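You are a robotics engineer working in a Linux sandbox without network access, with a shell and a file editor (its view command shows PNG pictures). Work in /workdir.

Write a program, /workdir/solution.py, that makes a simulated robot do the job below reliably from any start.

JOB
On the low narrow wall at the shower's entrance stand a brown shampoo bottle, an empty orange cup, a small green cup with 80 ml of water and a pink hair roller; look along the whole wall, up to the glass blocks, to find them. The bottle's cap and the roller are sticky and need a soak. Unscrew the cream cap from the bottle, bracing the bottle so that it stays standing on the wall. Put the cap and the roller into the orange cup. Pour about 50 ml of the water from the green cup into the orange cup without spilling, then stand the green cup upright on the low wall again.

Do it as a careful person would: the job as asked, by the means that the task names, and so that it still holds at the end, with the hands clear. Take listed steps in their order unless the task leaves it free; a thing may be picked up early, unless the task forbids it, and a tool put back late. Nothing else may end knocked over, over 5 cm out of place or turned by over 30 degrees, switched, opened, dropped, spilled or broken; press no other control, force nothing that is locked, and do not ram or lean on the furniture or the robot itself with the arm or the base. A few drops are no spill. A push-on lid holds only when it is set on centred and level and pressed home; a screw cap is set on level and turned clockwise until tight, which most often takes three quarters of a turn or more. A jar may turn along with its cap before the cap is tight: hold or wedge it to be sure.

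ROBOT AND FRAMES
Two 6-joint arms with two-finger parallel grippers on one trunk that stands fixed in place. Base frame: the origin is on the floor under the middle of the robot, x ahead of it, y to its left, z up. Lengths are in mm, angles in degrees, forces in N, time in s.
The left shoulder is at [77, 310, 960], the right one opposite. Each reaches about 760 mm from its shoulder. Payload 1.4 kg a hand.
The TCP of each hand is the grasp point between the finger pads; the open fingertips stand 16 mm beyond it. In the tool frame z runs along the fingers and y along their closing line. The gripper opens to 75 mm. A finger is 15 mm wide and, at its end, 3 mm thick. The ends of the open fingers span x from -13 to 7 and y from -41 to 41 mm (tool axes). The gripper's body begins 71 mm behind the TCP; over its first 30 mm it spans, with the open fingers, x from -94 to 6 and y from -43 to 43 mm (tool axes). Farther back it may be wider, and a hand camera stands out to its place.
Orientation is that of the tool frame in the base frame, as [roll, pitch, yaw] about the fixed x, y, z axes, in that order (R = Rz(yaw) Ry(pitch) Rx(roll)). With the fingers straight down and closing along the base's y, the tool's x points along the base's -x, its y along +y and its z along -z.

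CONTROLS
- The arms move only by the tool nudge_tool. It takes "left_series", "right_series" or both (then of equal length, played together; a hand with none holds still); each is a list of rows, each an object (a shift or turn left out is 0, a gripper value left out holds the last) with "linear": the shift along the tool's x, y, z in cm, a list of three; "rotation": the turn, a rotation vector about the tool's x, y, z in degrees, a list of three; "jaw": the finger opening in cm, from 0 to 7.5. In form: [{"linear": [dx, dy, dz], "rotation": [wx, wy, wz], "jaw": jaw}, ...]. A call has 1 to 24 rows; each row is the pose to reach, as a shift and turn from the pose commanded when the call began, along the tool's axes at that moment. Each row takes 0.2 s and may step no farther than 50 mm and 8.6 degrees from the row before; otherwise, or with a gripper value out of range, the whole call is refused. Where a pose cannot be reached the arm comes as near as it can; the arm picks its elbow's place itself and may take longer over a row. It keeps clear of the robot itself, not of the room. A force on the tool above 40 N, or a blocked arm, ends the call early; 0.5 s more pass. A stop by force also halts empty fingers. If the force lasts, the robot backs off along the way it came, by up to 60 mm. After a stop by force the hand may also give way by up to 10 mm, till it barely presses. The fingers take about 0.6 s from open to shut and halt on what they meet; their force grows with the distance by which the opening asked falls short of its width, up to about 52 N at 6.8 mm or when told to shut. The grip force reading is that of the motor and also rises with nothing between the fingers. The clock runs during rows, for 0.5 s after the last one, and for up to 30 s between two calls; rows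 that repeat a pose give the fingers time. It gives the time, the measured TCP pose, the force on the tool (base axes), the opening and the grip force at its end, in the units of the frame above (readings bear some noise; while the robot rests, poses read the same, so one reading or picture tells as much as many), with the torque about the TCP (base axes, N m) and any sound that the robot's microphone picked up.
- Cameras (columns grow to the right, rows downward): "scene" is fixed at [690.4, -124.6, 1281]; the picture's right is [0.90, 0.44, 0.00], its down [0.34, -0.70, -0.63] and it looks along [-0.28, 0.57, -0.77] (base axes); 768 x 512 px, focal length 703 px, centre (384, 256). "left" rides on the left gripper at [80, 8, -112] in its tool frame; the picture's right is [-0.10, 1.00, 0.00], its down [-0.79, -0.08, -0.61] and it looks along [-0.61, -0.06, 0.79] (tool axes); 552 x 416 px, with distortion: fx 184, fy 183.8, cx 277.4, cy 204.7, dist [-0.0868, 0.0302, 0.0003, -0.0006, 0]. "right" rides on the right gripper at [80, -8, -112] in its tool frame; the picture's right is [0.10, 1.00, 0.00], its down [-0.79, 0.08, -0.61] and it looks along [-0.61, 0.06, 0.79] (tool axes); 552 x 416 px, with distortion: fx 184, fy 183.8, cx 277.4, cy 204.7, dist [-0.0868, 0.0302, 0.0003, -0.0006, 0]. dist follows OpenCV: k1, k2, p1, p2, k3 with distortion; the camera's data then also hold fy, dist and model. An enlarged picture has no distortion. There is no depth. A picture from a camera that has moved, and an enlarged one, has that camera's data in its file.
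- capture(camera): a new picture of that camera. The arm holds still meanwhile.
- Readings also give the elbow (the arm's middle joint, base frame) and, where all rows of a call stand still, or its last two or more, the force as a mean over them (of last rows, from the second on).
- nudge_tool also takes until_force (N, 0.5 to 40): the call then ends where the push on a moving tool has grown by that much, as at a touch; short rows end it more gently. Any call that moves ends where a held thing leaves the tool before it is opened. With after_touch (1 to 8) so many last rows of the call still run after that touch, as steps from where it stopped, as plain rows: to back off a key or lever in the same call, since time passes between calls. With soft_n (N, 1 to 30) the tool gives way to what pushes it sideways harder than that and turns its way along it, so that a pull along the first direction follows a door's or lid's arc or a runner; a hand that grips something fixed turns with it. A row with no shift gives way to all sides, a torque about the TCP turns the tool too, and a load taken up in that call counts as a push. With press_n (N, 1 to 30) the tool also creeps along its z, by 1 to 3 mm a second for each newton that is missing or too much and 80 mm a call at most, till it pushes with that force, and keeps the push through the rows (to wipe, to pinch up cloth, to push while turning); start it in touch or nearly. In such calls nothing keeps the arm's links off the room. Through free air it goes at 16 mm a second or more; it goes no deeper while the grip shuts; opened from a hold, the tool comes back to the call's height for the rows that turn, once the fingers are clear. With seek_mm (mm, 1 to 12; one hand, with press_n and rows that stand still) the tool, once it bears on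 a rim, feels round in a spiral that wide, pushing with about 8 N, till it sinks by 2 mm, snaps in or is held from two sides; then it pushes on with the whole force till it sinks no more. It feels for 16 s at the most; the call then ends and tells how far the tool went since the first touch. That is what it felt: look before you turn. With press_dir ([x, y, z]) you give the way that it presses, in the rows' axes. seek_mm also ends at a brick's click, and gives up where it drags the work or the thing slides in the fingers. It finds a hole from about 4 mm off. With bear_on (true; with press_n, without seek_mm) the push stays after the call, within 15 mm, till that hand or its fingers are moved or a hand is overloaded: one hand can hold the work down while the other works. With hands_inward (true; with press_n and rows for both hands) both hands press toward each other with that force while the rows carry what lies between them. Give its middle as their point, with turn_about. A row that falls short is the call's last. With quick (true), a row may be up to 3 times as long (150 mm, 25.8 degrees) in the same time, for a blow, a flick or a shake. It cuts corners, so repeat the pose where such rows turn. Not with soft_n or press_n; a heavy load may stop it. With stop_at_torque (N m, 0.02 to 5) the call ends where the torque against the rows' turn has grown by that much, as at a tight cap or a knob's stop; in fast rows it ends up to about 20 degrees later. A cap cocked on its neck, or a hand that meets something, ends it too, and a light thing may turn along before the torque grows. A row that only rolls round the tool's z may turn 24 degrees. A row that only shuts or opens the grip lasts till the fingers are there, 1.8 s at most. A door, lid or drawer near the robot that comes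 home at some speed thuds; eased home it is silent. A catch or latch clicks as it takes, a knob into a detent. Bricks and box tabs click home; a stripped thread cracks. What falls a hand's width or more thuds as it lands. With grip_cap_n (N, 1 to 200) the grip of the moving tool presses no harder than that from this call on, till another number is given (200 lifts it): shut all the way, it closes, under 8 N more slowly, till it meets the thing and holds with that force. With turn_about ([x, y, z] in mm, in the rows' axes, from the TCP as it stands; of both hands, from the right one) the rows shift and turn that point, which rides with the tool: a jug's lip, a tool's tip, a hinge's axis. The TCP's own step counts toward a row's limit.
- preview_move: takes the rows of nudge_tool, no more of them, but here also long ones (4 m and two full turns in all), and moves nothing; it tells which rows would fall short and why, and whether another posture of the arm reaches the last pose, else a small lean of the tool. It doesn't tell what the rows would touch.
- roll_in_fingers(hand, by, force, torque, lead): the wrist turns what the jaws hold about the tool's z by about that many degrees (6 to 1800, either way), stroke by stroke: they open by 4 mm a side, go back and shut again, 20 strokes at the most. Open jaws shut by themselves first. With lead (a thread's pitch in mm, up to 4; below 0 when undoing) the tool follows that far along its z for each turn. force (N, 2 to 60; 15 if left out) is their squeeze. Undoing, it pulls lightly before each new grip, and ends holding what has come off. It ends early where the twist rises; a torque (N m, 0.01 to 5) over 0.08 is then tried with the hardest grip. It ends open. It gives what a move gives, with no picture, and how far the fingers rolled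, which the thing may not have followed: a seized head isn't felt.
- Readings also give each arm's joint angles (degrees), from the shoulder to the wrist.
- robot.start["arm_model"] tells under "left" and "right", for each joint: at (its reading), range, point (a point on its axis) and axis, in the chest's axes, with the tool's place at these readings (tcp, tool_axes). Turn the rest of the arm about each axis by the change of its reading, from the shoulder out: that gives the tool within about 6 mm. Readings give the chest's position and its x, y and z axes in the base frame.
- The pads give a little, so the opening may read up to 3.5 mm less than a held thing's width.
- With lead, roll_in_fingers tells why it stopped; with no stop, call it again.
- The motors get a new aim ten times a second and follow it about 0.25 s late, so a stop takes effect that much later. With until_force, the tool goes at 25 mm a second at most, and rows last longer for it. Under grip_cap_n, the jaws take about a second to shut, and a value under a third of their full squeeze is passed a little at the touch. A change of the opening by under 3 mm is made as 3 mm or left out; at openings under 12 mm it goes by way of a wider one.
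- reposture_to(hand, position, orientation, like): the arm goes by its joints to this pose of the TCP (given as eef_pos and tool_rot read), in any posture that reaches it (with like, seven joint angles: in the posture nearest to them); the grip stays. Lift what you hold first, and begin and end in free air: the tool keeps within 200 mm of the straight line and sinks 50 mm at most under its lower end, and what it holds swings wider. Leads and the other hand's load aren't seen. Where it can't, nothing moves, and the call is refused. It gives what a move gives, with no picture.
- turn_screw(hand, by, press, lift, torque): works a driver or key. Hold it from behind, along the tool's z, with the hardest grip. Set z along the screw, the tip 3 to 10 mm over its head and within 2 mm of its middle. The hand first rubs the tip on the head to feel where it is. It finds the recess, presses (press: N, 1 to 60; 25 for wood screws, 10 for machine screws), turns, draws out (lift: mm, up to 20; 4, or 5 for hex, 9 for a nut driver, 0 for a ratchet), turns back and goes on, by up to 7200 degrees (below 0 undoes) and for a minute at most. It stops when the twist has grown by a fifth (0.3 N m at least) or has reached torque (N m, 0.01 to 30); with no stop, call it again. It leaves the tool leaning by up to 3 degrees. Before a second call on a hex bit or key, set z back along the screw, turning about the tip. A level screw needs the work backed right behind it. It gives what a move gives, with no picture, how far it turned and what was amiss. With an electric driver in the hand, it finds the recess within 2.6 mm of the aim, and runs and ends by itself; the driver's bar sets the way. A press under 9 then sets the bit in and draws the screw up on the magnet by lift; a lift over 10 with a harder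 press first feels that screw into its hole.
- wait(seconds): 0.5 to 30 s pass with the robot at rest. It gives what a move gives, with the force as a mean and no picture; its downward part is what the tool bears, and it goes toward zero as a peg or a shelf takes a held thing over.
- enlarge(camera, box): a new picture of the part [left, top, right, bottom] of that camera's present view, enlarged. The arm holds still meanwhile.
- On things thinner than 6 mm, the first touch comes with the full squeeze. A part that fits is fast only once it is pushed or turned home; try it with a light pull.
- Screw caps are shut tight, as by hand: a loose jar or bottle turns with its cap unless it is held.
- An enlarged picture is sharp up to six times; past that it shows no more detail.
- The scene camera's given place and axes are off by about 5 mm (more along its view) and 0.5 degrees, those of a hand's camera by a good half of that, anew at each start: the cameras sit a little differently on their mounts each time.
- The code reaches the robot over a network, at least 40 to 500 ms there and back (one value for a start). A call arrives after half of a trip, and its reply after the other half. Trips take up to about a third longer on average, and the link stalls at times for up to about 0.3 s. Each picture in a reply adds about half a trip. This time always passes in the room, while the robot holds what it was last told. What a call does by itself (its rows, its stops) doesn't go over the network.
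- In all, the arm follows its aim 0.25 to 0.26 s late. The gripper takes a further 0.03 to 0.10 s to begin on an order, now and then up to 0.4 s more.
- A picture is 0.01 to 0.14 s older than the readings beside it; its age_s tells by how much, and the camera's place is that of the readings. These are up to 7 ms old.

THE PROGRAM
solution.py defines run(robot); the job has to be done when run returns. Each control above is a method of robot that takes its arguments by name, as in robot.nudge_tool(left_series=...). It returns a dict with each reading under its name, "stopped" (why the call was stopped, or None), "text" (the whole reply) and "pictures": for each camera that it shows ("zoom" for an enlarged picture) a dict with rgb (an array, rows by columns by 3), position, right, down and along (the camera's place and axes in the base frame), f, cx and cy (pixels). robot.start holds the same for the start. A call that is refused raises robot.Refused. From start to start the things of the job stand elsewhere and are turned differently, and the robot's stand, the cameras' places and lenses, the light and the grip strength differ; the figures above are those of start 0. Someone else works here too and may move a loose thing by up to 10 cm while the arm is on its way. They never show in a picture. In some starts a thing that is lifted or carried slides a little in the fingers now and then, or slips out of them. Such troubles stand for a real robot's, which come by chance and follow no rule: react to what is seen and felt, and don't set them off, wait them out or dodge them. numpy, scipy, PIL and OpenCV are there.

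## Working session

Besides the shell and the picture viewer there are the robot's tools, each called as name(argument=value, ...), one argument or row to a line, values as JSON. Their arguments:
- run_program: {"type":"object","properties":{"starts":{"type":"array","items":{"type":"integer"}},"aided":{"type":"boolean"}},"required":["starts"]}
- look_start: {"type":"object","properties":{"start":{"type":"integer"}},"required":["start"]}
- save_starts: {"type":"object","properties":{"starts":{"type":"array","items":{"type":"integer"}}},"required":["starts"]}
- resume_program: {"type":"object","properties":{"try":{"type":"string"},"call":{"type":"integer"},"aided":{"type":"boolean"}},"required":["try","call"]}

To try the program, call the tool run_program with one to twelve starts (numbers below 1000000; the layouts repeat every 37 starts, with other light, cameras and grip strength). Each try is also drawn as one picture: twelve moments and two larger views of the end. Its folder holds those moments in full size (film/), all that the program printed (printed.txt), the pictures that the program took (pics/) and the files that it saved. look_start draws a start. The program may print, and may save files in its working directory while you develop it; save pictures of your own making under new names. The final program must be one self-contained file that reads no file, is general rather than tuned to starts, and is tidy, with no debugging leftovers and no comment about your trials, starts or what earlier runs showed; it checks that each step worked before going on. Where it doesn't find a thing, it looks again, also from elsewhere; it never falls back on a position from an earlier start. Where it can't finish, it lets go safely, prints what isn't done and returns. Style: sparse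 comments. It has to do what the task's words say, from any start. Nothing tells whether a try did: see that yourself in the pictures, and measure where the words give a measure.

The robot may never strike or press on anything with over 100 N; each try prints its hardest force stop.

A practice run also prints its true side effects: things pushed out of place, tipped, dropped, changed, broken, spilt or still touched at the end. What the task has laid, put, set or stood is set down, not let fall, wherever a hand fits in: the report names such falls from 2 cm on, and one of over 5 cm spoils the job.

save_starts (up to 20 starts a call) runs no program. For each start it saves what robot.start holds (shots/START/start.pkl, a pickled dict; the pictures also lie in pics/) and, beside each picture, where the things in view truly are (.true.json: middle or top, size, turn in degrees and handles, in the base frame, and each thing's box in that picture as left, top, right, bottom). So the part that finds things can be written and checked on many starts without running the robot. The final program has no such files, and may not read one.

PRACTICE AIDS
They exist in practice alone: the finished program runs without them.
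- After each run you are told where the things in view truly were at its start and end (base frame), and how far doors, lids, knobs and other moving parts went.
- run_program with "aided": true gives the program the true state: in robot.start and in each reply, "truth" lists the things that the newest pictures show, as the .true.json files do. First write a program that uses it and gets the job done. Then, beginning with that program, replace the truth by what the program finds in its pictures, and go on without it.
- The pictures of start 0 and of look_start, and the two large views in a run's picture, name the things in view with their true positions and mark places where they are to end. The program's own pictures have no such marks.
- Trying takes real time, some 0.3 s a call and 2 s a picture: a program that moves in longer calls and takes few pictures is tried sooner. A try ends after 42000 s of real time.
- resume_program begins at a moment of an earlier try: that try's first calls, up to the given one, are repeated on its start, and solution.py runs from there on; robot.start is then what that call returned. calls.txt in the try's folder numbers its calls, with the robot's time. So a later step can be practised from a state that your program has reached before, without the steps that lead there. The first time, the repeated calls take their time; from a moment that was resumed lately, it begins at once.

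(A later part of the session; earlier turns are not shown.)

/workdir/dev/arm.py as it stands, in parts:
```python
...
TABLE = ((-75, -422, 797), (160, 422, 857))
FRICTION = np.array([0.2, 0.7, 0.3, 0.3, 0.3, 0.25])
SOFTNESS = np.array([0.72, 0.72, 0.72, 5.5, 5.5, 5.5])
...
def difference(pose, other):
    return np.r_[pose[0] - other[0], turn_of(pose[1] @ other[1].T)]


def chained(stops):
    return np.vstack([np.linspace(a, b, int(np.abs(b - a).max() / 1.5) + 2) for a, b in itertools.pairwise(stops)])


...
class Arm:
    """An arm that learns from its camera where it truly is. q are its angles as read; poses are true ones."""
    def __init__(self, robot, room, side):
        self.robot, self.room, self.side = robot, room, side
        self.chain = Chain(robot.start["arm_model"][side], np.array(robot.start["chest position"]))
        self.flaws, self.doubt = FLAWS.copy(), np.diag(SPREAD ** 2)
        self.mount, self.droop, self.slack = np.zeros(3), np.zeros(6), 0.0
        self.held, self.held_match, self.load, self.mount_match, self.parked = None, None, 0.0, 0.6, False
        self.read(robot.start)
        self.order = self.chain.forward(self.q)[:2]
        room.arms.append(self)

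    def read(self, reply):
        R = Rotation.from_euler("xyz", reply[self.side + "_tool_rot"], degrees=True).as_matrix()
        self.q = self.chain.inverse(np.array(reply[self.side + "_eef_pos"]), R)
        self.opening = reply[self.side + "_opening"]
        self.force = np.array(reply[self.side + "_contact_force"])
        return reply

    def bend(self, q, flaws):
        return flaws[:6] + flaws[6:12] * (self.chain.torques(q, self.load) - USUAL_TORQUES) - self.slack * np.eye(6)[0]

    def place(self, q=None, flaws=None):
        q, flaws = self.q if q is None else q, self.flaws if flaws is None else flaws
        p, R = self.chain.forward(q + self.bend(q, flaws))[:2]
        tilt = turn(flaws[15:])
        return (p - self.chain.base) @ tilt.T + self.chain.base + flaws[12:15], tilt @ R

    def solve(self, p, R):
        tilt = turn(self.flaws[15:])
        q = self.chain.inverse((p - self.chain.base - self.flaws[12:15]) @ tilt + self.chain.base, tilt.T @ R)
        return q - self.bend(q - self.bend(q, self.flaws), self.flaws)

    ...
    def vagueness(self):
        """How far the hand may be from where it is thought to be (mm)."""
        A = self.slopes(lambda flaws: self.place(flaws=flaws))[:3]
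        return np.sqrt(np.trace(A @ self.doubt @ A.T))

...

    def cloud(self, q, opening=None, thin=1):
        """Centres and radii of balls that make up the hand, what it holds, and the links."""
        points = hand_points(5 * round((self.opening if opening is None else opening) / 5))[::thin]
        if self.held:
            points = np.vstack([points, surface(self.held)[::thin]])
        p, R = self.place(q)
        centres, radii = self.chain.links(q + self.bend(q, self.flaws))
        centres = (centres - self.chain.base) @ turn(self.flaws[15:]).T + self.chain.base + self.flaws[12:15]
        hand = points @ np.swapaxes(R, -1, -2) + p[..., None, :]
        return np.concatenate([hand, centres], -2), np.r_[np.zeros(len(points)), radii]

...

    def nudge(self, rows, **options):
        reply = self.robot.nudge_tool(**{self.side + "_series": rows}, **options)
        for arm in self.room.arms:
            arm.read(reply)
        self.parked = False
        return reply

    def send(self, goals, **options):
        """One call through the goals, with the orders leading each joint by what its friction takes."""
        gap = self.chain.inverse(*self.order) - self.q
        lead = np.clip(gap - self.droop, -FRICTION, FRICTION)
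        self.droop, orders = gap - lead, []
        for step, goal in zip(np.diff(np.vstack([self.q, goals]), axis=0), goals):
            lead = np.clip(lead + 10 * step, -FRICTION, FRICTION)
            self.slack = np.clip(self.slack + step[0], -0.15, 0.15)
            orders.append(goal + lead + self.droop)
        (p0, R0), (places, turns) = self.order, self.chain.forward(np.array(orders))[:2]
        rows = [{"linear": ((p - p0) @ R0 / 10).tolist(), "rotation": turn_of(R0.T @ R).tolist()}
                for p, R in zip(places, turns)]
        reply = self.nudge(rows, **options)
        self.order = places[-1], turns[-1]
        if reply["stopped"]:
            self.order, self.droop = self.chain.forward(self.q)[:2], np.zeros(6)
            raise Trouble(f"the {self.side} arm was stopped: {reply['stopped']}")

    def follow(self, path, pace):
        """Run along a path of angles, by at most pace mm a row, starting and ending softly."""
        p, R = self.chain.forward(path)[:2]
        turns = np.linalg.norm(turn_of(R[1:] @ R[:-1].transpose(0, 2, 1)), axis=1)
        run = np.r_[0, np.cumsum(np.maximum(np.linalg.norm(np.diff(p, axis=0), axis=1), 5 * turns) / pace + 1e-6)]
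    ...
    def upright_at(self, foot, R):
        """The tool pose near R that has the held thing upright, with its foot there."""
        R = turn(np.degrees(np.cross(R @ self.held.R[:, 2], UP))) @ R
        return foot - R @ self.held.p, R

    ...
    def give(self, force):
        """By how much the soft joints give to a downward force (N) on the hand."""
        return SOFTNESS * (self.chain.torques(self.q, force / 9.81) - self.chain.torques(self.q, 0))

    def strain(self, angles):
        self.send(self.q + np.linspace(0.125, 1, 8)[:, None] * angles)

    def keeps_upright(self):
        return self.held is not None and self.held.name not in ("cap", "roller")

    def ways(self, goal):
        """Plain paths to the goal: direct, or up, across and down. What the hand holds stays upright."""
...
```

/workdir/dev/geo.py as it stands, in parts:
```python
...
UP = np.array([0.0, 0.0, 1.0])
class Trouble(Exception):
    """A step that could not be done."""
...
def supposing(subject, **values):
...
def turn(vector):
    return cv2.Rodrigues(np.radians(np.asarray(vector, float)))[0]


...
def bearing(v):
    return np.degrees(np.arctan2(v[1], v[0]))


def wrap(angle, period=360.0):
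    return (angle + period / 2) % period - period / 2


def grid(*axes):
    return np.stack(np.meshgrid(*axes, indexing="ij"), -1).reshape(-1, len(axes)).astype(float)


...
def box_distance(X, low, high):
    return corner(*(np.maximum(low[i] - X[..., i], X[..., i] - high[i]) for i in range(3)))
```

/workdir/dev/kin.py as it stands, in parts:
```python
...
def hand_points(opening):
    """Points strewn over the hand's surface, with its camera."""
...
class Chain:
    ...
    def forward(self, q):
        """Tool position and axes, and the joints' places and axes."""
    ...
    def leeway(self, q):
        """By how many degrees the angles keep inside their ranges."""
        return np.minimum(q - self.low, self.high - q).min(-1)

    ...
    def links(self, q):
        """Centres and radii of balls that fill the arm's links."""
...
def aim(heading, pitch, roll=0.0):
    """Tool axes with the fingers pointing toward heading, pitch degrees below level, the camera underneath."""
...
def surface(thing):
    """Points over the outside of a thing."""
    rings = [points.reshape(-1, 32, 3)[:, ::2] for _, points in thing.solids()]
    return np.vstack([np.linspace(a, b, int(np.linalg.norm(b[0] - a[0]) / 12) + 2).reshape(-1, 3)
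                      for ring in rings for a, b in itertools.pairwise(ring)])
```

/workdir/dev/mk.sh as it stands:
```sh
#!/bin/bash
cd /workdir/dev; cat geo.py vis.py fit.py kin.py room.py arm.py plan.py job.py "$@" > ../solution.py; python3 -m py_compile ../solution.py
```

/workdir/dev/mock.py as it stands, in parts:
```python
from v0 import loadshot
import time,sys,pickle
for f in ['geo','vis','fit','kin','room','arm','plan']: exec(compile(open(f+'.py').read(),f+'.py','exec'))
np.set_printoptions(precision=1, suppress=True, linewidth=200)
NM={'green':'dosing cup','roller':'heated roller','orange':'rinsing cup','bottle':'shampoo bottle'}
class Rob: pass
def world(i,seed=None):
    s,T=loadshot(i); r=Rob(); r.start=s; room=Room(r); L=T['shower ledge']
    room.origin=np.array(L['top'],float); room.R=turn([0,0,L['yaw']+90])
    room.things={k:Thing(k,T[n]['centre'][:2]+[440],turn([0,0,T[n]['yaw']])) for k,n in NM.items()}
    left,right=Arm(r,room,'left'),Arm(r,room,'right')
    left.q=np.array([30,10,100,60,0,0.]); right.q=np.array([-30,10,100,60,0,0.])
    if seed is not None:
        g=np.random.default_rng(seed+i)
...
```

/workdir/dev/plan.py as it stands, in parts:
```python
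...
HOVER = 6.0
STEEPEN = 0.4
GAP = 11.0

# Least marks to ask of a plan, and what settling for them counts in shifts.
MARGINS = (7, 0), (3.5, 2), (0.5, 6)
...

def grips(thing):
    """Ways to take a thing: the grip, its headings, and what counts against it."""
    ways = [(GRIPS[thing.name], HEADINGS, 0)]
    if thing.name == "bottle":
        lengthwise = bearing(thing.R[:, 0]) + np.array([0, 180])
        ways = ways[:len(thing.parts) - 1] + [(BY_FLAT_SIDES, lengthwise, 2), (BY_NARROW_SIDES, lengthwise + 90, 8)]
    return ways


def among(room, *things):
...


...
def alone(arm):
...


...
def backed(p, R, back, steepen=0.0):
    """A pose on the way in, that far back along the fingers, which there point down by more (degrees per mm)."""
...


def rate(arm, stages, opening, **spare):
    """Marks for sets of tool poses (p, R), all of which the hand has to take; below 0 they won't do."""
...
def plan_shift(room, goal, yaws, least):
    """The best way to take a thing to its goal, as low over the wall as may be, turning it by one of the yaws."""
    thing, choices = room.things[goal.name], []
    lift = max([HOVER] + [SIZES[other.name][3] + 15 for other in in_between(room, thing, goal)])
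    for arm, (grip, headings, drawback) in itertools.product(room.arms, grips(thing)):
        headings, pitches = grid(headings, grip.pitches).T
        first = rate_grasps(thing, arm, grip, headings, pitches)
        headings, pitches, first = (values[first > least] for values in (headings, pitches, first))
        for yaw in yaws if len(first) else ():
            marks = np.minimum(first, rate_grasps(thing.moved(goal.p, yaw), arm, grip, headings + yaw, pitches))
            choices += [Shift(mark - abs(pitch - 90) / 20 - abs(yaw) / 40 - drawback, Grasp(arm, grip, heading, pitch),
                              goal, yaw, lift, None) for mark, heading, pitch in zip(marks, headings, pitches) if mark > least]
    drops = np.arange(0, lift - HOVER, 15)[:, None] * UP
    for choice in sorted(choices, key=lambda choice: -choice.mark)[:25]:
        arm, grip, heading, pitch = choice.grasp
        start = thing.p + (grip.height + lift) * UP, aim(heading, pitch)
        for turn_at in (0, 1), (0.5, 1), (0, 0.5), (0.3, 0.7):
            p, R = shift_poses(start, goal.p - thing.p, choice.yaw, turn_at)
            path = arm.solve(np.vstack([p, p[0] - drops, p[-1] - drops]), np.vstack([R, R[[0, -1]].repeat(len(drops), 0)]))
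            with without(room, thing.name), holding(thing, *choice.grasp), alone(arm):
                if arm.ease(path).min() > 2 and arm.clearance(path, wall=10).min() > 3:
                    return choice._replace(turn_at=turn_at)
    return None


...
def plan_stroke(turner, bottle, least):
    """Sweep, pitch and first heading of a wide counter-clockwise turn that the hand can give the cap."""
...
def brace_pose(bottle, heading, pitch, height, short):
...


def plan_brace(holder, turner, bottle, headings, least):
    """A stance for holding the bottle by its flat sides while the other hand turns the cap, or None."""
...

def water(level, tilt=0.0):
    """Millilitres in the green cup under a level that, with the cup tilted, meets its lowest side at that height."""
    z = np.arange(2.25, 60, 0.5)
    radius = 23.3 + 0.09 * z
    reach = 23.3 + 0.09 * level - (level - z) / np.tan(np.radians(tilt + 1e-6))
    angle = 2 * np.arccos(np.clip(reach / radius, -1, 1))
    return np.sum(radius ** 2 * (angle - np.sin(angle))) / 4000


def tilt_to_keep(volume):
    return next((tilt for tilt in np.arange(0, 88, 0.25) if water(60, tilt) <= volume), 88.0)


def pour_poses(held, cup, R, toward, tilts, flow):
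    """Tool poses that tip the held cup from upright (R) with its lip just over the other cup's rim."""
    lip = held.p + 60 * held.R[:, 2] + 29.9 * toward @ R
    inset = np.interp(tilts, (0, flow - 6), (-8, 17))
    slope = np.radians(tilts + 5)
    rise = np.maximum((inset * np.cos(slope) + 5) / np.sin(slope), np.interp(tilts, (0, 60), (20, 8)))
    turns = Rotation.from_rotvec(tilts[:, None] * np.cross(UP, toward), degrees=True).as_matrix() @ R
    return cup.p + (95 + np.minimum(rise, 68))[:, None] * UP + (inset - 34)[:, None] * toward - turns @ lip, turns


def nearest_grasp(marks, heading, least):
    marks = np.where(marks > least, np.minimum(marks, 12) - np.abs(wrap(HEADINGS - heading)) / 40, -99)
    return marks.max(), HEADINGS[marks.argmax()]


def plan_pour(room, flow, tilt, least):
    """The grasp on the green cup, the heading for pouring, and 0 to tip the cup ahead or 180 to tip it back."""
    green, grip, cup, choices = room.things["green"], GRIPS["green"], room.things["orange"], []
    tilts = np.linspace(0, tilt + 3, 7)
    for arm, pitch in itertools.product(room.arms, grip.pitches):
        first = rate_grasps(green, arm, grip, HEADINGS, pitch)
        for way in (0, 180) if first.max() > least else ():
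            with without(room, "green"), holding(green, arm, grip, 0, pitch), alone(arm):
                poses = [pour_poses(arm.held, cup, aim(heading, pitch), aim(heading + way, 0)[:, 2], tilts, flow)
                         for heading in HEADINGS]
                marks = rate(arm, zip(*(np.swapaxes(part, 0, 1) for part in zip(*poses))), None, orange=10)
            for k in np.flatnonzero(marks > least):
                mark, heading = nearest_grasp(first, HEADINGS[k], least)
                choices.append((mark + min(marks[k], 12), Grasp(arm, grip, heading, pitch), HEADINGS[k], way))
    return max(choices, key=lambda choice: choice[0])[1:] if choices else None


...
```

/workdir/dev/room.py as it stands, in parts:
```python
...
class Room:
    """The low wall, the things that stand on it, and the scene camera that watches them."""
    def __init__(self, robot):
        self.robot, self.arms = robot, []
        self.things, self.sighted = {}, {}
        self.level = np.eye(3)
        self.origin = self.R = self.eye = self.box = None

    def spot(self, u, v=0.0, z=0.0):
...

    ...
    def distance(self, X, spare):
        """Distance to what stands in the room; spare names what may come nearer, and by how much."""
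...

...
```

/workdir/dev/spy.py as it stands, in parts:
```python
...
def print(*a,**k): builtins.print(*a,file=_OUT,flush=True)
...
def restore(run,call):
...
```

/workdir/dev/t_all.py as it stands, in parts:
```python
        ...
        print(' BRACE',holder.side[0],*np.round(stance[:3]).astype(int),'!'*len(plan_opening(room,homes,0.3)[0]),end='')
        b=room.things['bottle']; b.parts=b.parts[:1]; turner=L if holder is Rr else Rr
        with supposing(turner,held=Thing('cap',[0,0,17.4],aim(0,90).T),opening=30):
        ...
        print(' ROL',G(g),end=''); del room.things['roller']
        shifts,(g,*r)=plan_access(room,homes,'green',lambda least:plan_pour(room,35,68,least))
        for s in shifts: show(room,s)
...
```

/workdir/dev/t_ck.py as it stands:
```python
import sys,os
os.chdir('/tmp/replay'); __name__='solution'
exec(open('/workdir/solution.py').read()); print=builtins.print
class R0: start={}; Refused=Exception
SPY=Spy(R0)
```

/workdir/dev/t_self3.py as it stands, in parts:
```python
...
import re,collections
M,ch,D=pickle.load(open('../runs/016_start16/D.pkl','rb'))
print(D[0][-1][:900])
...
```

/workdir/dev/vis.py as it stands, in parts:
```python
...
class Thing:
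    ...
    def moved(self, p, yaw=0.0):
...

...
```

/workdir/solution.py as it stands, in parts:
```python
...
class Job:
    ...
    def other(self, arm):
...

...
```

View /tmp/p.png

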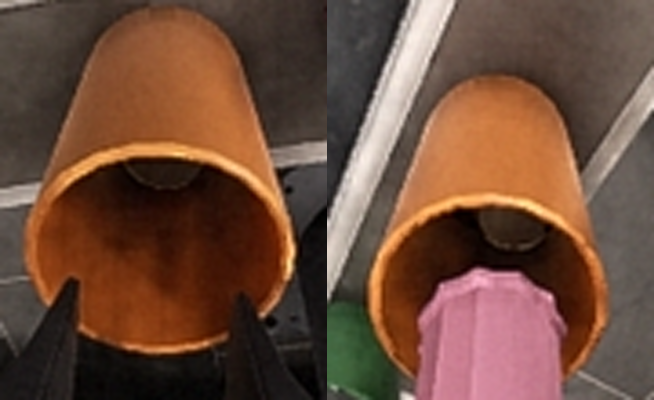

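```bash
cd /workdir/dev; mkdir -p old/v1; cp *.py old/v1/; python3 - <<'EOF'
import re
s=open('arm.py').read()
def rep(a,b):
    global s
    assert s.count(a)==1,(s.count(a),a)
    s=s.replace(a,b)
rep('''FRICTION = np.array''','''GUARD = 22.0
FRICTION = np.array''')
rep('''        self.held, self.held_match, self.load, self.mount_match, self.parked = None, None, 0.0, 0.6, False
''','''        self.held, self.held_match, self.mount_match = None, None, 0.6
        self.load, self.push, self.width, self.way_out, self.parked = 0.0, 0.0, 0.0, None, False
''')
a=s.index('    def cloud(self'); b=s.index('    def nudge(self')
s=s[:a]+'''    def hand(self, opening, thin):
        return hand_points(5 * round((self.opening if opening is None else opening) / 5))[::thin]

    def cloud(self, q, opening=None, thin=1):
        """Centres and radii of balls that make up the hand, what it holds, and the links."""
        points = self.hand(opening, thin)
        if self.held:
            points = np.vstack([points, surface(self.held)[::thin]])
        centres, radii = self.chain.links(q + self.bend(q, self.flaws))
        centres = (centres - self.chain.base) @ turn(self.flaws[15:]).T + self.chain.base + self.flaws[12:15]
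        return np.concatenate([carried(points, *self.place(q)), centres], -2), np.r_[np.zeros(len(points)), radii]

    def as_read(self, q, opening=None, thin=1):
        """Points of the fingers and of the hand's body, and the links' balls, where the readings have them."""
        points = self.hand(opening, thin)
        X = carried(points, *self.chain.forward(q)[:2])
        return X[..., points[:, 2] > -62, :], X[..., points[:, 2] <= -62, :], *self.chain.links(q)

    def ease(self, q):
        """By how much the angles keep off the joints' ends (degrees) and the robot's own table (about as many)."""
        centres, radii = self.chain.links(q)
        hand = carried(self.hand(75, 12), *self.chain.forward(q)[:2])
        table = np.minimum((box_distance(centres, *TABLE) - radii).min(-1), box_distance(hand, *TABLE).min(-1) - 8)
        return np.minimum(self.chain.leeway(q), (table - 12) / 3)

    def clearance(self, q, opening=None, thin=1, **spare):
        X, radii = self.cloud(q, opening, thin)
        gap = (self.room.distance(X, spare) - radii).min(-1)
        for arm in self.room.arms:
            if arm is not self:
                Y, reach = arm.cloud(arm.q)
                apart = np.minimum(nearest(X, Y[reach == 0]) - 3, nearest(X, Y[reach > 0]) - 42) - radii
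                gap = np.minimum.reduce([gap, apart.min(-1), self.berth(arm, q, opening, thin)])
        return gap

    def berth(self, other, q, opening, thin):
        """How far the robot's own guard is from halting the arms. It goes by the readings and lets fingers meet."""
        fingers, body, centres, radii = self.as_read(q, opening, thin)
        its_fingers, its_body, its_centres, _ = other.as_read(other.q)
        its_hand = np.vstack([its_fingers, its_body])
        gap = lambda X, hand: np.minimum(nearest(X, hand), nearest(X, its_centres) - 44)
        gaps = gap(fingers, its_body), gap(body, its_hand), gap(centres, its_hand) - radii - 4
        return np.concatenate(gaps, -1).min(-1) - GUARD

'''+s[b:]
rep('''def chained(stops):''','''def carried(points, p, R):
    return points @ np.swapaxes(R, -1, -2) + p[..., None, :]


def nearest(X, points):
    return cKDTree(points).query(X, distance_upper_bound=130)[0]


def chained(stops):''')
rep('''        self.order = places[-1], turns[-1]
        if reply["stopped"]:
            self.order, self.droop = self.chain.forward(self.q)[:2], np.zeros(6)
            raise Trouble(f"the {self.side} arm was stopped: {reply['stopped']}")
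''','''        if reply["stopped"]:
            self.order, self.droop, self.push = self.chain.forward(self.q)[:2], np.zeros(6), 0.0
            raise Trouble(f"the {self.side} arm was stopped: {reply['stopped']}")
        if "out of reach" in reply["text"]:
            self.order = self.chain.forward(self.q + self.droop)[:2]
            raise Trouble(f"the {self.side} arm fell short of its goal")
        self.order = places[-1], turns[-1]
''')
rep('''    def keeps_upright(self):''','''    def bear_down(self, force):
        self.strain(self.give(force - self.push))
        self.push = force

    def keeps_upright(self):''')
rep('''    def send(self, goals, **options):''','''    def send(self, goals):''')
rep('''        reply = self.nudge(rows, **options)
        if''','''        reply = self.nudge(rows)
        if''')
open('arm.py','w').write(s)

s=open('plan.py').read()
rep('''def grips(thing):
    """Ways to take a thing: the grip, its headings, and what counts against it."""''','''def grips(thing, cap_tight):
    """Ways to take a thing: the grip, its headings, and what counts against it."""''')
rep("ways = ways[:len(thing.parts) - 1] +","ways = ways[:cap_tight] +")
rep("grips(thing)):","grips(thing, room.cap_tight)):")
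a=s.index('def water(level'); b=s.index('def nearest_grasp')
s=s[:a]+'''def water(level, tilt=0.0):
    """Millilitres in the green cup under a level that, with the cup tilted, meets its lowest side at that height."""
    z = np.arange(3.5, 60, 0.25)
    radius = 21.6 + 0.085 * z
    reach = 21.6 + 0.085 * level - (level - z) / np.tan(np.radians(tilt + 1e-6))
    angle = 2 * np.arccos(np.clip(reach / radius, -1, 1))
    return np.sum(radius ** 2 * (angle - np.sin(angle))) / 8000


def tilt_to_keep(volume):
    return next((tilt for tilt in np.arange(0, 76, 0.25) if water(60, tilt) <= volume), 76.0)


def pour_tilts(first, last):
    """Row by row, a brisk tip past the last tilt and back; a slow stream would run down the cup's outside."""
    down = np.r_[np.arange(first + 6, last - 7, 7), last + np.array([-5, -3, -1, 1, 3, 5, OVERSHOOT])]
    down = np.minimum(down, first + 7 * np.arange(1, len(down) + 1))
    return np.r_[down, np.arange(down[-1] - 6, first, -7), first]


def pour_poses(held, cup, R, toward, tilts):
    """Tool poses that tip the held cup from upright (R) with its lip just over the other cup's rim."""
    lip = held.p + 60 * held.R[:, 2] + 29.9 * toward @ R
    inset = np.interp(tilts, (0, 27, 45, 70), (-8, 17, 24, 28))
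    slope = np.radians(tilts + 5)
    rise = np.maximum((inset * np.cos(slope) + 5) / np.sin(slope), np.interp(tilts, (0, 60), (20, 4)))
    turns = Rotation.from_rotvec(tilts[:, None] * np.cross(UP, toward), degrees=True).as_matrix() @ R
    return cup.p + (95 + np.minimum(rise, 68))[:, None] * UP + (inset - 34)[:, None] * toward - turns @ lip, turns


'''+s[b:]
rep("def plan_pour(room, flow, tilt, least):","def plan_pour(room, tilt, least):")
rep("tilts = np.linspace(0, tilt + 3, 7)","tilts = np.linspace(0, tilt + OVERSHOOT + 2, 7)")
rep("[:, 2], tilts, flow)\n","[:, 2], tilts)\n")
rep("GAP = 11.0\n","GAP = 11.0\nOVERSHOOT = 7.0\n")
s+='''

def plan_stand(arm, near, R, opening):
    """Marks, feet and tool axes for standing the held thing on a free part of the wall, if may be near that place."""
    u, yaws = grid(np.arange(-220, 201, 10), np.arange(-180, 180, 15)).T
    feet = arm.room.spot(u, -3)
    R = Rotation.from_rotvec(yaws[:, None] * UP, degrees=True).as_matrix() @ arm.upright_at(near, R)[1]
    p = feet - R @ arm.held.p
    with alone(arm):
        marks = rate(arm, [(p + height * UP, R) for height in (HOVER, 25)], None, wall=10)
        with supposing(arm, held=None):
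            marks = np.minimum(marks, rate(arm, [backed(p, R, back) for back in (0, 25, 55)], opening))
    worth = np.minimum(marks, 10) - np.linalg.norm(feet - near, axis=1) / 15 - np.abs(yaws) / 40
    return worth[marks > 0], feet[marks > 0], R[marks > 0]
'''
open('plan.py','w').write(s)

s=open('room.py').read()
rep('''        self.things, self.sighted = {}, {}
''','''        self.things, self.sighted, self.cap_tight = {}, {}, True
''')
open('room.py','w').write(s)
EOF
cat > /tmp/t.py <<'EOF'
from mock import *
print([round(water(l),1) for l in (11,13.85,39.5)], [round(water(60,t),1) for t in (35,49,59,70,76)], tilt_to_keep(water(39.5)), tilt_to_keep(13))
print(pour_tilts(27,69),len(pour_tilts(27,69)),pour_tilts(52,69),pour_tilts(58,69),len(pour_tilts(15,76)))
EOF
cp /tmp/t.py t2.py; python3 t2.py
sed -i 's/plan_pour(room,35,68,least)/plan_pour(room,69,least)/; s/b.parts=b.parts\[:1\];/b.parts=b.parts[:1]; room.cap_tight=False;/' t_all.py
(OMP_NUM_THREADS=1 timeout 550 python3 t_all.py $(seq 0 2 36) > /tmp/a.txt 2>&1 &  OMP_NUM_THREADS=1 timeout 550 python3 t_all.py $(seq 1 2 36) > /tmp/b.txt 2>&1; wait); sort -n /tmp/a.txt /tmp/b.txt
```

```text
[np.float64(11.6), np.float64(16.5), np.float64(62.1)] [np.float64(66.9), np.float64(45.5), np.float64(27.6), np.float64(11.9), np.float64(5.6)] 38.75 69.25
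[33. 40. 47. 54. 61. 64. 66. 68. 70. 72. 74. 76. 70. 63. 56. 49. 42. 35. 28. 27.] 20 [58. 64. 66. 68. 70. 72. 74. 76. 70. 63. 56. 52.] [64. 66. 68. 70. 72. 74. 76. 70. 63. 58.] 24
0 g-15>25 l58/0/70 m18; o-127>-50 l66/260/90 m16; b210>-128 l31/40/40 LIFT m6; BRACE r 70 20 120  b-128>175 l68/-20/40 LIFT m-1; ROL l37/0/74 o-50>-89 l66/260/90 m16; POUR l58/310/30 300 0 21s
1 o-104>-121 l66/220/90 m17; g-12>-46 l58/0/100 m5; b86>76 l31/20/90 m20; BRACE r 78 28 134  ROL l37/240/74 POUR l58/40/100 40 180 6s
2 o-83>-95 l66/230/90 m17; g28>-21 l58/80/90 m20; b195>52 l31/300/130 m16; BRACE r 74 25 130  b52>195 l41/254/130 m10; ROL l37/230/74 POUR l58/50/110 50 180 6s
3 o-142>-156 l66/60/90 m16; g11>-81 l58/70/90 m20; b191>16 l31/270/130 m18; BRACE r 73 20 120  b16>176 l41/73/50 m10; ROL l37/250/74 POUR l58/50/110 50 180 37s
4 r-136>-198 r37/300/90 m20; o-40>-85 l66/230/90 m17; g46>39 l58/210/110 m11; b121>112 l31/0/90 m18; BRACE r 73 22 126  b112>121 l41/253/90 m16; ROL l37/0/74 POUR l58/330/100 20 180 o-85>-40 l66/230/90 m17; 36s
5 o-30>-71 l66/60/90 m16; g85>3 l58/340/90 m18; b176>76 l31/0/90 m19; BRACE r 71 20 120  b76>176 l41/-109/120 m16; ROL l37/0/74 POUR l58/50/100 40 180 g3>44 l58/70/90 m19; o-71>-30 l66/60/90 m16; 35s
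6 r-161>-186 l37/210/90 m20; o-11>-73 l66/40/90 m17; b171>4 l31/340/90 LIFT m19; BRACE r 75 15 122  b4>171 l41/-105/120 LIFT m16; ROL l37/0/74 POUR l58/50/50 40 0 o-73>-11 l66/40/90 m17; 367s
7 o-13>-60 l66/230/90 m17; g71>15 l58/330/90 m14; b161>88 l31/350/90 m18; BRACE r 72 20 120  b88>161 l68/-18/110 m6; ROL l37/0/74 POUR l58/50/100 40 180 g15>62 l58/80/90 m16; o-60>-13 l66/230/90 m17; 13s
8 r-118>-220 l37/220/90 m19; o-23>-156 l66/50/90 m16; g65>-81 l58/330/100 m13; b157>-8 l31/320/90 m18; BRACE r 69 15 122  b-8>157 l41/249/90 m16; ROL l37/260/74 POUR l58/250/40 250 0 g-81>51 l58/60/90 m18; o-156>-23 l66/50/90 m16; 46s
9 r-126>-195 r37/300/90 m19; o-34>-131 l66/60/90 m16; g52>-57 l58/70/80 m19; b207>16 l31/270/130 m18; BRACE r 71 15 122  b16>207 l41/-109/130 m8; ROL l37/260/74 POUR l58/250/40 250 0 g-57>41 l58/70/90 m20; o-131>-34 l66/60/90 m16; 66s
10 o-61>-71 l66/230/90 m17; g56>3 l58/330/90 m11; b162>76 l31/330/90 m19; BRACE r 73 25 130  b76>162 l41/253/110 m17; ROL l37/0/74 POUR l58/50/110 50 180 5s
11 o-29>-48 l66/30/90 m17; g58>27 l58/80/80 m19; b195>100 l31/290/130 m17; BRACE r 74 22 126  b100>195 l41/254/130 m10; ROL l37/240/74 POUR l58/50/110 50 180 7s
12 g78>27 l58/320/100 m6; b154>100 l31/0/90 m18; BRACE r 69 25 130  b100>154 l41/69/90 m16; ROL l37/250/74 POUR l58/40/90 40 180 3s
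13 o-127>-134 l66/50/90 m16; g12>-45 l58/330/90 m18; b109>52 l31/270/90 m20; BRACE r 77 15 122  b52>109 l41/77/90 m18; ROL l37/220/74 POUR l58/40/120 40 180 60s
15 b121>112 l31/80/90 m19; BRACE r 70 28 134  b112>121 l41/250/90 m17; ROL l37/0/74 b121>148 l41/291/110 m17; POUR l58/80/70 60 0 3s
17 r-190>-215 l37/240/90 m20; b177>-152 l31/10/40 LIFT m17; BRACE r 71 15 122  b-152>162 l41/71/50 LIFT m11; ROL l37/0/74 POUR l58/320/30 290 0 102s
19 o-88>-107 l66/230/90 m17; g41>-33 l58/30/90 m19; b166>40 l31/340/90 m18; BRACE r 67 20 120  b40>166 l41/67/90 m12; ROL l37/0/74 POUR l58/250/50 250 0 16s
21 r-118>-140 r37/310/90 m20; o-46>-62 l66/230/90 m17; g50>27 l58/0/100 m15; b152>100 l31/10/90 m20; BRACE r 72 20 120  b100>152 l41/-108/110 m16; ROL l37/240/74 POUR l58/40/90 40 180 13s
```

```bash
cd /workdir/dev; ps aux | grep t_all | head; grep -n "def berth" -A12 arm.py | head -20; sort -n /tmp/a.txt /tmp/b.txt | cut -c1-40 | tail -8; cat t_self4.py
```

```text
agent     5943  0.0  0.0   4320  2664 ?        S    18:29   0:00 grep t_all
219:    def berth(self, other, q, opening, thin):
220-        """How far the robot's own guard is from halting the arms. It goes by the readings and lets fingers meet."""
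221-        fingers, body, centres, radii = self.as_read(q, opening, thin)
222-        its_fingers, its_body, its_centres, _ = other.as_read(other.q)
223-        its_hand = np.vstack([its_fingers, its_body])
224-        gap = lambda X, hand: np.minimum(nearest(X, hand), nearest(X, its_centres) - 44)
225-        gaps = gap(fingers, its_body), gap(body, its_hand), gap(centres, its_hand) - radii - 4
226-        return np.concatenate(gaps, -1).min(-1) - GUARD
227-
228-    def nudge(self, rows, **options):
229-        reply = self.robot.nudge_tool(**{self.side + "_series": rows}, **options)
230-        for arm in self.room.arms:
231-            arm.read(reply)
10 o-61>-71 l66/230/90 m17; g56>3 l58/33
11 o-29>-48 l66/30/90 m17; g58>27 l58/80
12 g78>27 l58/320/100 m6; b154>100 l31/0
13 o-127>-134 l66/50/90 m16; g12>-45 l58
15 b121>112 l31/80/90 m19; BRACE r 70 28
17 r-190>-215 l37/240/90 m20; b177>-152 
19 o-88>-107 l66/230/90 m17; g41>-33 l58
21 r-118>-140 r37/310/90 m20; o-46>-62 l
from mock import *
from scipy.optimize import least_squares
S=[s for s in pickle.load(open('self3.pkl','rb')) if s[0]!=1]
r=Rob(); r.start=loadshot(16)[0]; room=Room(r); A=[Arm(r,room,s) for s in('left','right')]
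for a in A: a.flaws=a.flaws*0; a.opening=40
for s in sorted([s for s in S if s[1] and not(s[7][0]=='L' and s[8][0]=='L')],key=lambda s:-s[6])[:70]: print(s[0],s[2],*s[6:],end=' | ')
print()
def frames(a,q):
    p,R,P,ax=a.chain.forward(q); return p,R,P[2],P[3],P[4],-ax[4]
F=[(frames(A[1-s[3]],s[4]),frames(A[s[3]],s[5]),s[1]) for s in S]
t=np.linspace(0,1,9)[:,None]
def balls(f,x):
    p,R,E,K,W,b=f; d=unit(W-K)
    return [(p+(np.r_[x[0],0,x[1]]+t*np.r_[x[2]-x[0],0,x[3]-x[1]])@R.T,x[4]),(K+x[5]*b+t*(W-K+(x[6]-x[5])*b+x[10]*d),x[7]),(K+np.linspace(0,1,20)[:,None]*(E-K),x[8]),(p+(np.r_[x[11],0,x[12]]+t*np.r_[x[13]-x[11],0,x[14]-x[12]])@R.T,x[9])]
def dist(f,g,x):
    return np.array([[np.linalg.norm(a[:,None]-b,axis=-1).min()-r-s for b,s in balls(g,x)] for a,r in balls(f,x)])
def res(x):
    return [ (d if bl else min(d,0)) for f,g,bl in F for d in [dist(f,g,x).min()]]
best=None
for x0 in ([-44,-70,-44,-190,50,-30,-30,55,45,15,0,0,-120,80,-112],[-44,-40,-44,-190,45,0,0,60,50,25,0,-44,-80,-20,-30]):
    o=least_squares(res,np.array(x0,float),loss='soft_l1',max_nfev=40); e=np.array(res(o.x)); print(o.x,np.percentile(e,[2,10,50,90,98]))
    import collections; print(collections.Counter(tuple(map(int,np.unravel_index(dist(f,g,o.x).argmin(),(4,4)))) for f,g,bl in F if bl))
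```

```bash
cd /workdir/dev; cat > ed.py <<'EOF'
class Ed:
    def __init__(s,f): s.f=f; s.s=open(f).read()
    def rep(s,a,b,n=1):
        assert s.s.count(a)==n,(s.s.count(a),a); s.s=s.s.replace(a,b); return s
    def cut(s,a,b,new):
        i=s.s.index(a); j=s.s.index(b,i) if b else len(s.s); s.s=s.s[:i]+new+s.s[j:]; return s
    def __enter__(s): return s
    def __exit__(s,t,*a):
        if t is None: open(s.f,'w').write(s.s)
EOF
python3 - <<'EOF'
from ed import Ed
with Ed('arm.py') as e:
    e.rep('''def nearest(X, points):
    return cKDTree(points).query(X, distance_upper_bound=130)[0]''','''def nearest(X, points, radius):
    """Distances to the nearest of some balls; infinite where they are too far to matter."""
    return cKDTree(points).query(X, distance_upper_bound=radius + 80)[0] - radius''')
    e.rep("np.minimum(nearest(X, Y[reach == 0]) - 3, nearest(X, Y[reach > 0]) - 42) - radii","np.minimum(nearest(X, Y[reach == 0], 3), nearest(X, Y[reach > 0], 42)) - radii")
    e.rep("np.minimum(nearest(X, hand), nearest(X, its_centres) - 44)","np.minimum(nearest(X, hand, 0), nearest(X, its_centres, 44))")
EOF
cat > t3.py <<'EOF'
from mock import *
for i in (6,14,16,3):
  for seed in None,0,100:
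    room,L,R=world(i,seed); b=room.things['bottle']; room.things={'bottle':b}; t0=time.time(); print(i,seed,end=': ')
    for u in range(-160,161,40):
        off=(room.spot(u,10)-R.chain.base)[:2]
        if not 400<np.linalg.norm(off)<690: continue
        site=b.moved(room.spot(u,10),wrap(bearing(off)-bearing(b.R[:,0]),180))
        with among(room,site):
            o=[]
            for least in 7,3.5,2:
                st=plan_brace(R,L,site,bearing(off)+np.arange(-25,26,5),least)
                if st:
                    p,Rm=brace_pose(site,*st)
                    with supposing(R,q=R.solve(p,Rm),opening=40): o=[least,int(st[2]),plan_stroke(L,site,0.5)[0]]
                    break
            print(u,*o,end=' | ')
    print(f'{time.time()-t0:.0f}s')
EOF
OMP_NUM_THREADS=1 timeout 500 python3 t3.py
```

```text
6 None: -160 | -120 | -80 2 95 50 | -40 2 95 50 | 0 7 110 70 | 40 7 122 80 | 80 3.5 126 60 | 120 | 6s
6 0: -160 | -120 | -80 | -40 | 0 | 40 | 80 | 120 | 9s
6 100: -160 | -120 | -80 | -40 | 0 | 40 | 80 | 120 | 8s
14 None: -160 | -120 3.5 110 60 | -80 3.5 110 60 | -40 7 110 70 | 0 7 122 70 | 40 3.5 126 60 | 80 | 5s
14 0: -160 | -120 | -80 | -40 | 0 | 40 | 80 | 7s
14 100: -160 | -120 3.5 134 60 | -80 7 110 70 | -40 7 122 90 | 0 7 120 80 | 40 7 130 70 | 80 | 3s
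16 None: 0 | 40 | 80 | 120 | 160 | 3s
16 0: 0 | 40 | 80 7 80 120 | 120 | 160 | 1s
16 100: 0 | 40 | 80 | 120 7 80 120 | 160 3.5 95 70 | 2s
3 None: -160 | -120 3.5 110 60 | -80 3.5 110 60 | -40 7 110 70 | 0 7 122 70 | 40 3.5 126 60 | 80 | 5s
3 0: -160 | -120 | -80 2 110 50 | -40 2 110 50 | 0 2 120 50 | 40 | 80 | 8s
3 100: -160 | -120 | -80 | -40 3.5 122 60 | 0 2 122 50 | 40 | 80 | 8s
```

```bash
cd /workdir/dev; ls ../runs/*/ck*.pkl | tr '\n' ' ' | sed 's#../runs/##g' | cut -c1-900; echo; ./mk.sh spy.py; cat > t1.py <<'EOF'
exec(open('t_ck.py').read())
import glob
for f in ['015_start16/ck121','015_start16/ck184']+[x[14:-4] for x in sorted(glob.glob('/workdir/runs/015_start3/ck*'))[-2:]]:
    run,c=f.split('/ck'); job=restore(run,int(c)); b=job.room.things.get('bottle'); 
    print(f)
    for a in job.arms:
        q=a.solve(job.room.spot(20,0,150),aim(70 if a.side=='right' else 0,20 if a.side=='right' else 90))
        print('  ',a.side,difference(a.place(q),a.chain.forward(q)[:2]),a.flaws)
EOF
python3 t1.py; cat t_self3.py; cat t_flex.py | head -40
```

```text
015_start16/ck101.pkl 015_start16/ck121.pkl 015_start16/ck184.pkl 015_start16/ck203.pkl 015_start16/ck241.pkl 015_start16/ck259.pkl 015_start16/ck26.pkl 015_start16/ck286.pkl 015_start16/ck307.pkl 015_start16/ck335.pkl 015_start16/ck373.pkl 015_start16/ck50.pkl 015_start16/ck62.pkl 015_start16/ck88.pkl 018_start16/ck364.pkl 019_start16/ck360.pkl 022_start16/ck361.pkl 024_start21/ck23.pkl 024_start21/ck49.pkl 024_start3/ck25.pkl 024_start3/ck54.pkl 024_start8/ck24.pkl 028_start16/ck361.pkl 

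015_start16/ck121
   left [-8.4 -0.5 -2.9 -0.  -2.4 -0.9] [ -0.2   0.2  -0.2  -1.3   1.3   0.8   0.    0.1   0.    0.5   1.2   0.  -17.1   0.8  -2.6  -0.2  -0.5   0. ]
   right [-10.7  -2.7  -1.    0.2   1.2   0.6] [ 0.   0.5  0.1  0.4  1.1  1.   0.   0.   0.   0.5  1.4  0.  -9.1 -3.2 -3.  -0.1 -1.2  0. ]
015_start16/ck184
   left [-8.9 -1.  -2.9 -0.  -2.4 -1. ] [ -0.2   0.2  -0.2  -1.3   1.3   0.8   0.    0.1   0.    0.5   1.2   0.  -17.1   0.8  -2.6  -0.2  -0.5   0. ]
   right [-8.  -5.1 -1.1  0.2  1.4  0. ] [ 0.1  0.6  0.1  0.5  0.9  1.2  0.   0.   0.   0.5  1.8  0.  -7.7 -3.8 -2.7 -0.  -1.2  0. ]
from mock import *
import re,collections
M,ch,D=pickle.load(open('../runs/016_start16/D.pkl','rb'))
print(D[0][-1][:900])
r=Rob(); r.start=loadshot(16)[0]; room=Room(r); A=[Arm(r,room,s) for s in('left','right')]
for a in A: a.flaws=a.flaws*0; a.opening=40
S=[]
for i,(hs,qh,p1,p2,R2,txt) in enumerate(D):
    h,t=A[hs],A[1-hs]; P=np.linspace(p1,p2,18)
    m=re.search(r'row (\d+): the arm would meet the other arm; short by ([\d.]+) mm',txt)
    if m:
        k=int(m[1])-1; p=P[k]+unit(p1-p2)*float(m[2])
    elif 'every row' in txt: p=p2
    else: continue
    q=t.chain.inverse(p,R2); X,rad=t.cloud(q); Y,rad2=h.cloud(qh)
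    G=np.linalg.norm(X[:,None]-Y,axis=-1)-rad[:,None]-rad2; kk=np.unravel_index(G.argmin(),G.shape)
    loc=lambda a,q,X,rad,k: f'L{k-(rad==0).sum()}' if rad[k] else str(((X[k]-a.place(q)[0])@a.place(q)[1]).round())
    S.append((i//170,bool(m),k if m else -1,hs,q,qh,round(G.min()),loc(t,q,X,rad,kk[0]),loc(h,qh,Y,rad2,kk[1])))
pickle.dump(S,open('self3.pkl','wb'))
for g in range(3):
    print(g,'block',sorted(s[6] for s in S if s[0]==g and s[1])); print('ok',sum(1 for s in S if s[0]==g and not s[1]))
for s in sorted([s for s in S if s[1]],key=lambda s:-s[6])[:30]: print(s[0],s[2],*s[6:])
from base import *
for f in ['geo','vis','fit','kin']: exec(open(f+'.py').read())
np.set_printoptions(precision=2)
OUT=[o for o in pickle.load(open('flex.pkl','rb')) if o['n']>=2]
def parts(o):
    C=Chain.__new__(Chain); C.__dict__=o['C']
    p,R,P,A=C.forward(o['q'])
    J=np.vstack([np.radians(np.cross(A,p-P)).T,A.T])
    M=[(p+R@[-40,0,-115],1.0,6),(P[4],.4,4),(P[3],.5,3),((P[2]+P[3])/2,.5,3),(P[2],1.2,2)]
    tau=np.array([sum(m*np.cross(c-P[j],-9.81e-3*UP)@A[j] for c,m,n in M if j<n) for j in range(6)])
    return J,tau,R
G={}
for o in OUT: G.setdefault((o['f'][-12:-6],o['s']),[]).append(o)
W=np.array([1,1,1,6,6,6])
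for name in ['off','off+mount','off+mount+tau','off+mount+tau+sgn','off+mount+tau+sgn+dir','off+mount+tau+sgn+base','off+mount+tau+sgn+harm']:
    RES=[]; PAR=[]
    for k,L in G.items():
        A=[];b=[]
        for o in L:
            J,tau,R=parts(o); cols=[J*2]
            if 'mount' in name: cols+=[np.vstack([R*2,np.zeros((3,3))]),np.vstack([np.radians(np.cross(R.T,R@[-80,0,112])).T,R])*.3]
            if 'tau' in name: cols+=[(J*tau)[:,1:5]*.5]
            if 'sgn' in name: cols+=[(J*np.tanh(tau/.1))[:,1:]*.5]
            if 'dir' in name: cols+=[(J*np.sign(o['q']-o['prev']))*.5]
            if 'base' in name: cols+=[np.vstack([np.eye(3)*3,np.zeros((3,3))]),np.vstack([np.radians(np.cross(np.eye(3),o['p']-[60,0,860])).T,np.eye(3)])*.5]
            if 'harm' in name: cols+=[J*np.radians(o['q']-[0,70,100,0,0,0])*.5]
            A.append(np.hstack(cols)*W[:,None]); b.append(np.r_[o['pt']-o['p'],turn_of(o['Rt']@o['R'].T)]*W)
        A=np.array(A); b=np.array(b); 
        sol=lambda A,b:np.linalg.solve(np.einsum('nij,nik->jk',A,A)+np.eye(A.shape[2])*.7,np.einsum('nij,ni->j',A,b))
        for i in range(len(A)):
            m=np.arange(len(A))!=i; RES.append((b[i]-A[i]@sol(A[m],b[m]))/W)
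        PAR.append(sol(A,b))
    print(name,np.sqrt((np.array(RES)**2).mean(0)),np.median(np.abs(RES),0))
    if name in('off+mount+tau+sgn+dir',):
        for k,p in zip(G,PAR): print(k,'off',p[:6]*2,'mt',p[6:9]*2,p[9:12]*.3,'tau',p[12:16]*.5,'sgn',p[16:21]*.5,'dir',p[21:]*.5)
lag=np.array([o['qc']-o['q'] for o in OUT]); dq=np.array([o['qc']-o['prev'] for o in OUT])
for j in range(6):
    m=np.abs(dq[:,j])>5; x=lag[m,j]*np.sign(dq[m,j]); print(j,'lag along motion',x.mean().round(2),x.std().round(2),'mean',lag[m,j].mean().round(2))
print(np.array([parts(o)[1] for o in OUT]).mean(0),np.array([parts(o)[1] for o in OUT]).std(0))
```

```bash
cd /workdir/dev; cat > t1.py <<'EOF'
exec(open('t_ck.py').read())
for f in ['024_start21/ck23','024_start21/ck49','024_start3/ck25','024_start3/ck54','024_start8/ck24']:
    run,c=f.split('/ck'); job=restore(run,int(c)); 
    print(f)
    for a in job.arms:
        q=a.solve(job.room.spot(20,0,150),aim(70 if a.side=='right' else 0,20 if a.side=='right' else 90))
        print('  ',a.side,difference(a.place(q),a.chain.forward(q)[:2]),round(a.vagueness(),1))
# guard values in the logged two-arm phases
for run in '015_start16','015_start3','014_start16','014_start3','013_start3','012_start3':
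    start,log=pickle.load(open(f'/workdir/runs/{run}/log.pkl','rb'))
    class Rb: pass
    r=Rb(); r.start=start; room=Room(r); A=[Arm(r,room,s) for s in('left','right')]; out=[]
    for i,(n,kw,o) in enumerate(log):
        if n=='nudge_tool':
            for a in A: a.read(o)
            b=A[0].berth(A[1],A[0].q,None,1)
            if b<12 or 'out of reach' in o['text']: out.append(f"{i+1}:{b:.0f}"+'!'*('out of reach' in o['text']))
    print(run,*out)
EOF
python3 t1.py
```

```text
024_start21/ck23
   left [-7.8 -2.3  2.8 -1.2 -2.8  0.4] 1.6
   right [-0.2 -5.7 -9.1 -2.8 -0.6 -0.1] 5.2
024_start21/ck49
   left [-5.2 -1.4 -0.3 -1.1 -3.   0.6] 1.8
   right [-0.2 -5.7 -9.1 -2.8 -0.6 -0.1] 5.2
024_start3/ck25
   left [-4.2 -2.9  8.2  1.4 -0.5  1.5] 1.9
   right [  1.  -16.5 -14.7  -2.6   2.4   0. ] 4.2
024_start3/ck54
   left [-4.6 -4.4  5.   1.8 -0.7  1.6] 1.3
   right [  1.  -16.5 -14.7  -2.6   2.4   0. ] 4.2
024_start8/ck24
   left [-1.7 -0.5  1.4  1.2  0.9 -0.8] 1.6
   right [-5.6 -3.6  4.7  0.1 -1.9  0.5] 5.1
015_start16 127:9 129:11 131:3 132:5 134:-1 135:-3 136:-2 137:-4 138:-4 140:-4 141:-5 142:-4 143:-6 144:-3 145:4 146:2 147:-7 148:-5 149:-5 150:-5 151:-6 152:-12 153:-1 155:-2 156:1 157:3 158:-0 159:2 160:-0 161:-8 162:-6 163:-5 164:-6 165:-7 166:-8 167:-2 169:3 170:0 171:0 172:3 173:3 174:8 175:5 176:-5 177:-2 178:11 184:-5!
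015_start3 112:-17 135:0 138:2 140:1 142:-2 143:-4 145:-8 146:-7 147:-7 148:-7 150:-7 151:-6 152:-6 153:-5 154:-5 155:-5 156:-5 157:-6 159:-7 160:-5 161:-5 162:-7 163:-5 164:-5 165:-6 166:-5 167:-6 169:-7 170:-7 171:-8 172:-6 173:-6 174:-6 175:-6 176:-6 178:-7 179:-5 180:-7 181:-8 182:-9 183:-8 184:-8 185:-1 186:-4 188:-6 189:-8 190:-16 191:-17!
014_start16 151:9 155:-4 156:-6 157:-5 159:-5 160:-5 161:5 162:2 163:-0 164:-1 165:-1 166:-6 167:-3 168:-6 169:-5 170:-3 171:-5 172:-6 173:3 174:-1 175:-3 176:-2 177:-4 178:-8 179:-5 180:-10 181:-4 182:-3 183:-7 184:-3 185:-7 186:-6 187:3 188:-0 189:-3 190:2 191:4 192:2 193:-4 194:-8 195:-2 196:-4 197:-5 198:-3 199:-2 200:6 201:3 202:0 203:4 204:5 205:3 206:-2 207:-6 208:-2 209:0 210:-0 211:-3 212:-6 213:-4 214:-2 215:-4 216:5 217:3 218:-2 219:-1 220:2 226:0
014_start3 107:-16 134:3 137:5 139:6 140:6 141:3 142:4 144:-2 145:-1 146:-1 147:1 149:-6 150:-6 152:-5 153:-6 154:-5 156:-7 157:-7 158:-8 159:-8 161:-6 162:-7 163:-7 164:-5 165:-5 166:-5 168:-7 169:-7 170:-8 171:-8 173:-9 174:-7 175:-8 176:-8 178:-9 179:-8 180:-9 181:-10 183:-11 184:-10 185:-11 186:-11 187:12 188:-11 189:-7 190:-12 191:-14 192:10 193:-16 194:-16 195:-16 196:-17 197:-18
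013_start3 132:10 154:3 157:0 159:-1 160:-0 161:-1 163:-5 166:-13 167:-12 168:-12 169:-12 171:-13 172:-12 173:-12 174:-5 175:-16 176:-16 177:-16 178:-17 179:-9 180:-14 181:-13 182:-14 183:-6 184:-15 185:-16 186:-16 187:-16 188:-6 189:-15 190:-13 191:-14 192:-6 193:-15 194:-15 195:-8 196:4 198:1 199:1 200:-12 267:6 316:12
012_start3 13:12 103:-16
```

```bash
cd /workdir/dev; python3 - <<'EOF'
import pickle
M,ch,D=pickle.load(open('../runs/016_start16/D.pkl','rb'))
seen=set()
for d in D:
    t=d[-1]; k=('every row' in t,'other arm' in t,'joint' in t.split('\n')[0])
    if k not in seen: seen.add(k); print(repr(t[:700]),'\n')
start,log=pickle.load(open('../runs/015_start16/log.pkl','rb'))
print(log[183][2]['text']); print([k for k in log[183][2]])
import glob
for f in glob.glob('../runs/*/log.pkl'):
    for i,(n,kw,o) in enumerate(pickle.load(open(f,'rb'))[1]):
        if o.get('stopped'): print(f[8:20],i+1,o['stopped'][:150])
EOF
```

```text
'left hand would fall short: row 13, 14, 15, 16, 17, 18 (row 13: the arm would meet the other arm; short by 5.0 mm and 0.0 degrees; no clear posture reaches the last pose from here; it does with the tool turned by [-28.0, 10.0, -4.0] degrees about the base axes)' 

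'every row is in reach' 

t: 327.2
left_eef_pos: [454.3, 37.5, 557.1]
left_tool_rot: [-175.3, 57.3, 128.5]
left_contact_force: [0.5, -0.5, -3.6]
left_ft_torque: [-0.05, -0.02, 0.03]
left_opening: 62.1
left_grasp_force: 0.1
left_joint angles: [26.2, 86.0, 0.0, 101.4, -60.8, 64.4, -14.8]
left_elbow: [314.1, 174.8, 977.9]
left hand out of reach, approached as far as the arm can: row 14 (row 14: the arm would meet the other arm; short by 3.0 mm and 1.0 degrees)
right_eef_pos: [505.1, 16.0, 663.3]
right_tool_rot: [-176.7, 9.4, -57.2]
right_contact_force: [3.9, 2.5, -2.1]
right_ft_torque: [0.02, 0.05, 0.02]
right_opening: 29.0
right_grasp_force: 37.3
right_joint angles: [37.1, 91.4, 0.0, 22.7, 61.8, 80.9, -85.0]
right_elbow: [285.9, -128.8, 954.2]
left joints allow a turn about the tool's z of: [100.0, -130.0]
chest position: [0.1, -0.1, 960.1]
chest axes: [[1.0, 0.0, 0.0], [0.0, 1.0, 0.0], [0.0, 0.0, 1.0]]
['stopped', 'text', 't', 'left_eef_pos', 'left_tool_rot', 'left_contact_force', 'left_ft_torque', 'left_opening', 'left_grasp_force', 'left_joint angles', 'left_elbow', 'left hand out of reach, approached as far as the arm can', 'right_eef_pos', 'right_tool_rot', 'right_contact_force', 'right_ft_torque', 'right_opening', 'right_grasp_force', 'right_joint angles', 'right_elbow', "left joints allow a turn about the tool's z of", 'chest position', 'chest axes', 'truth', 'pictures']
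014_start16/ 229 stopped in row 5 (right hand): the held thing left the tool; the commanded pose is now the measured one
```

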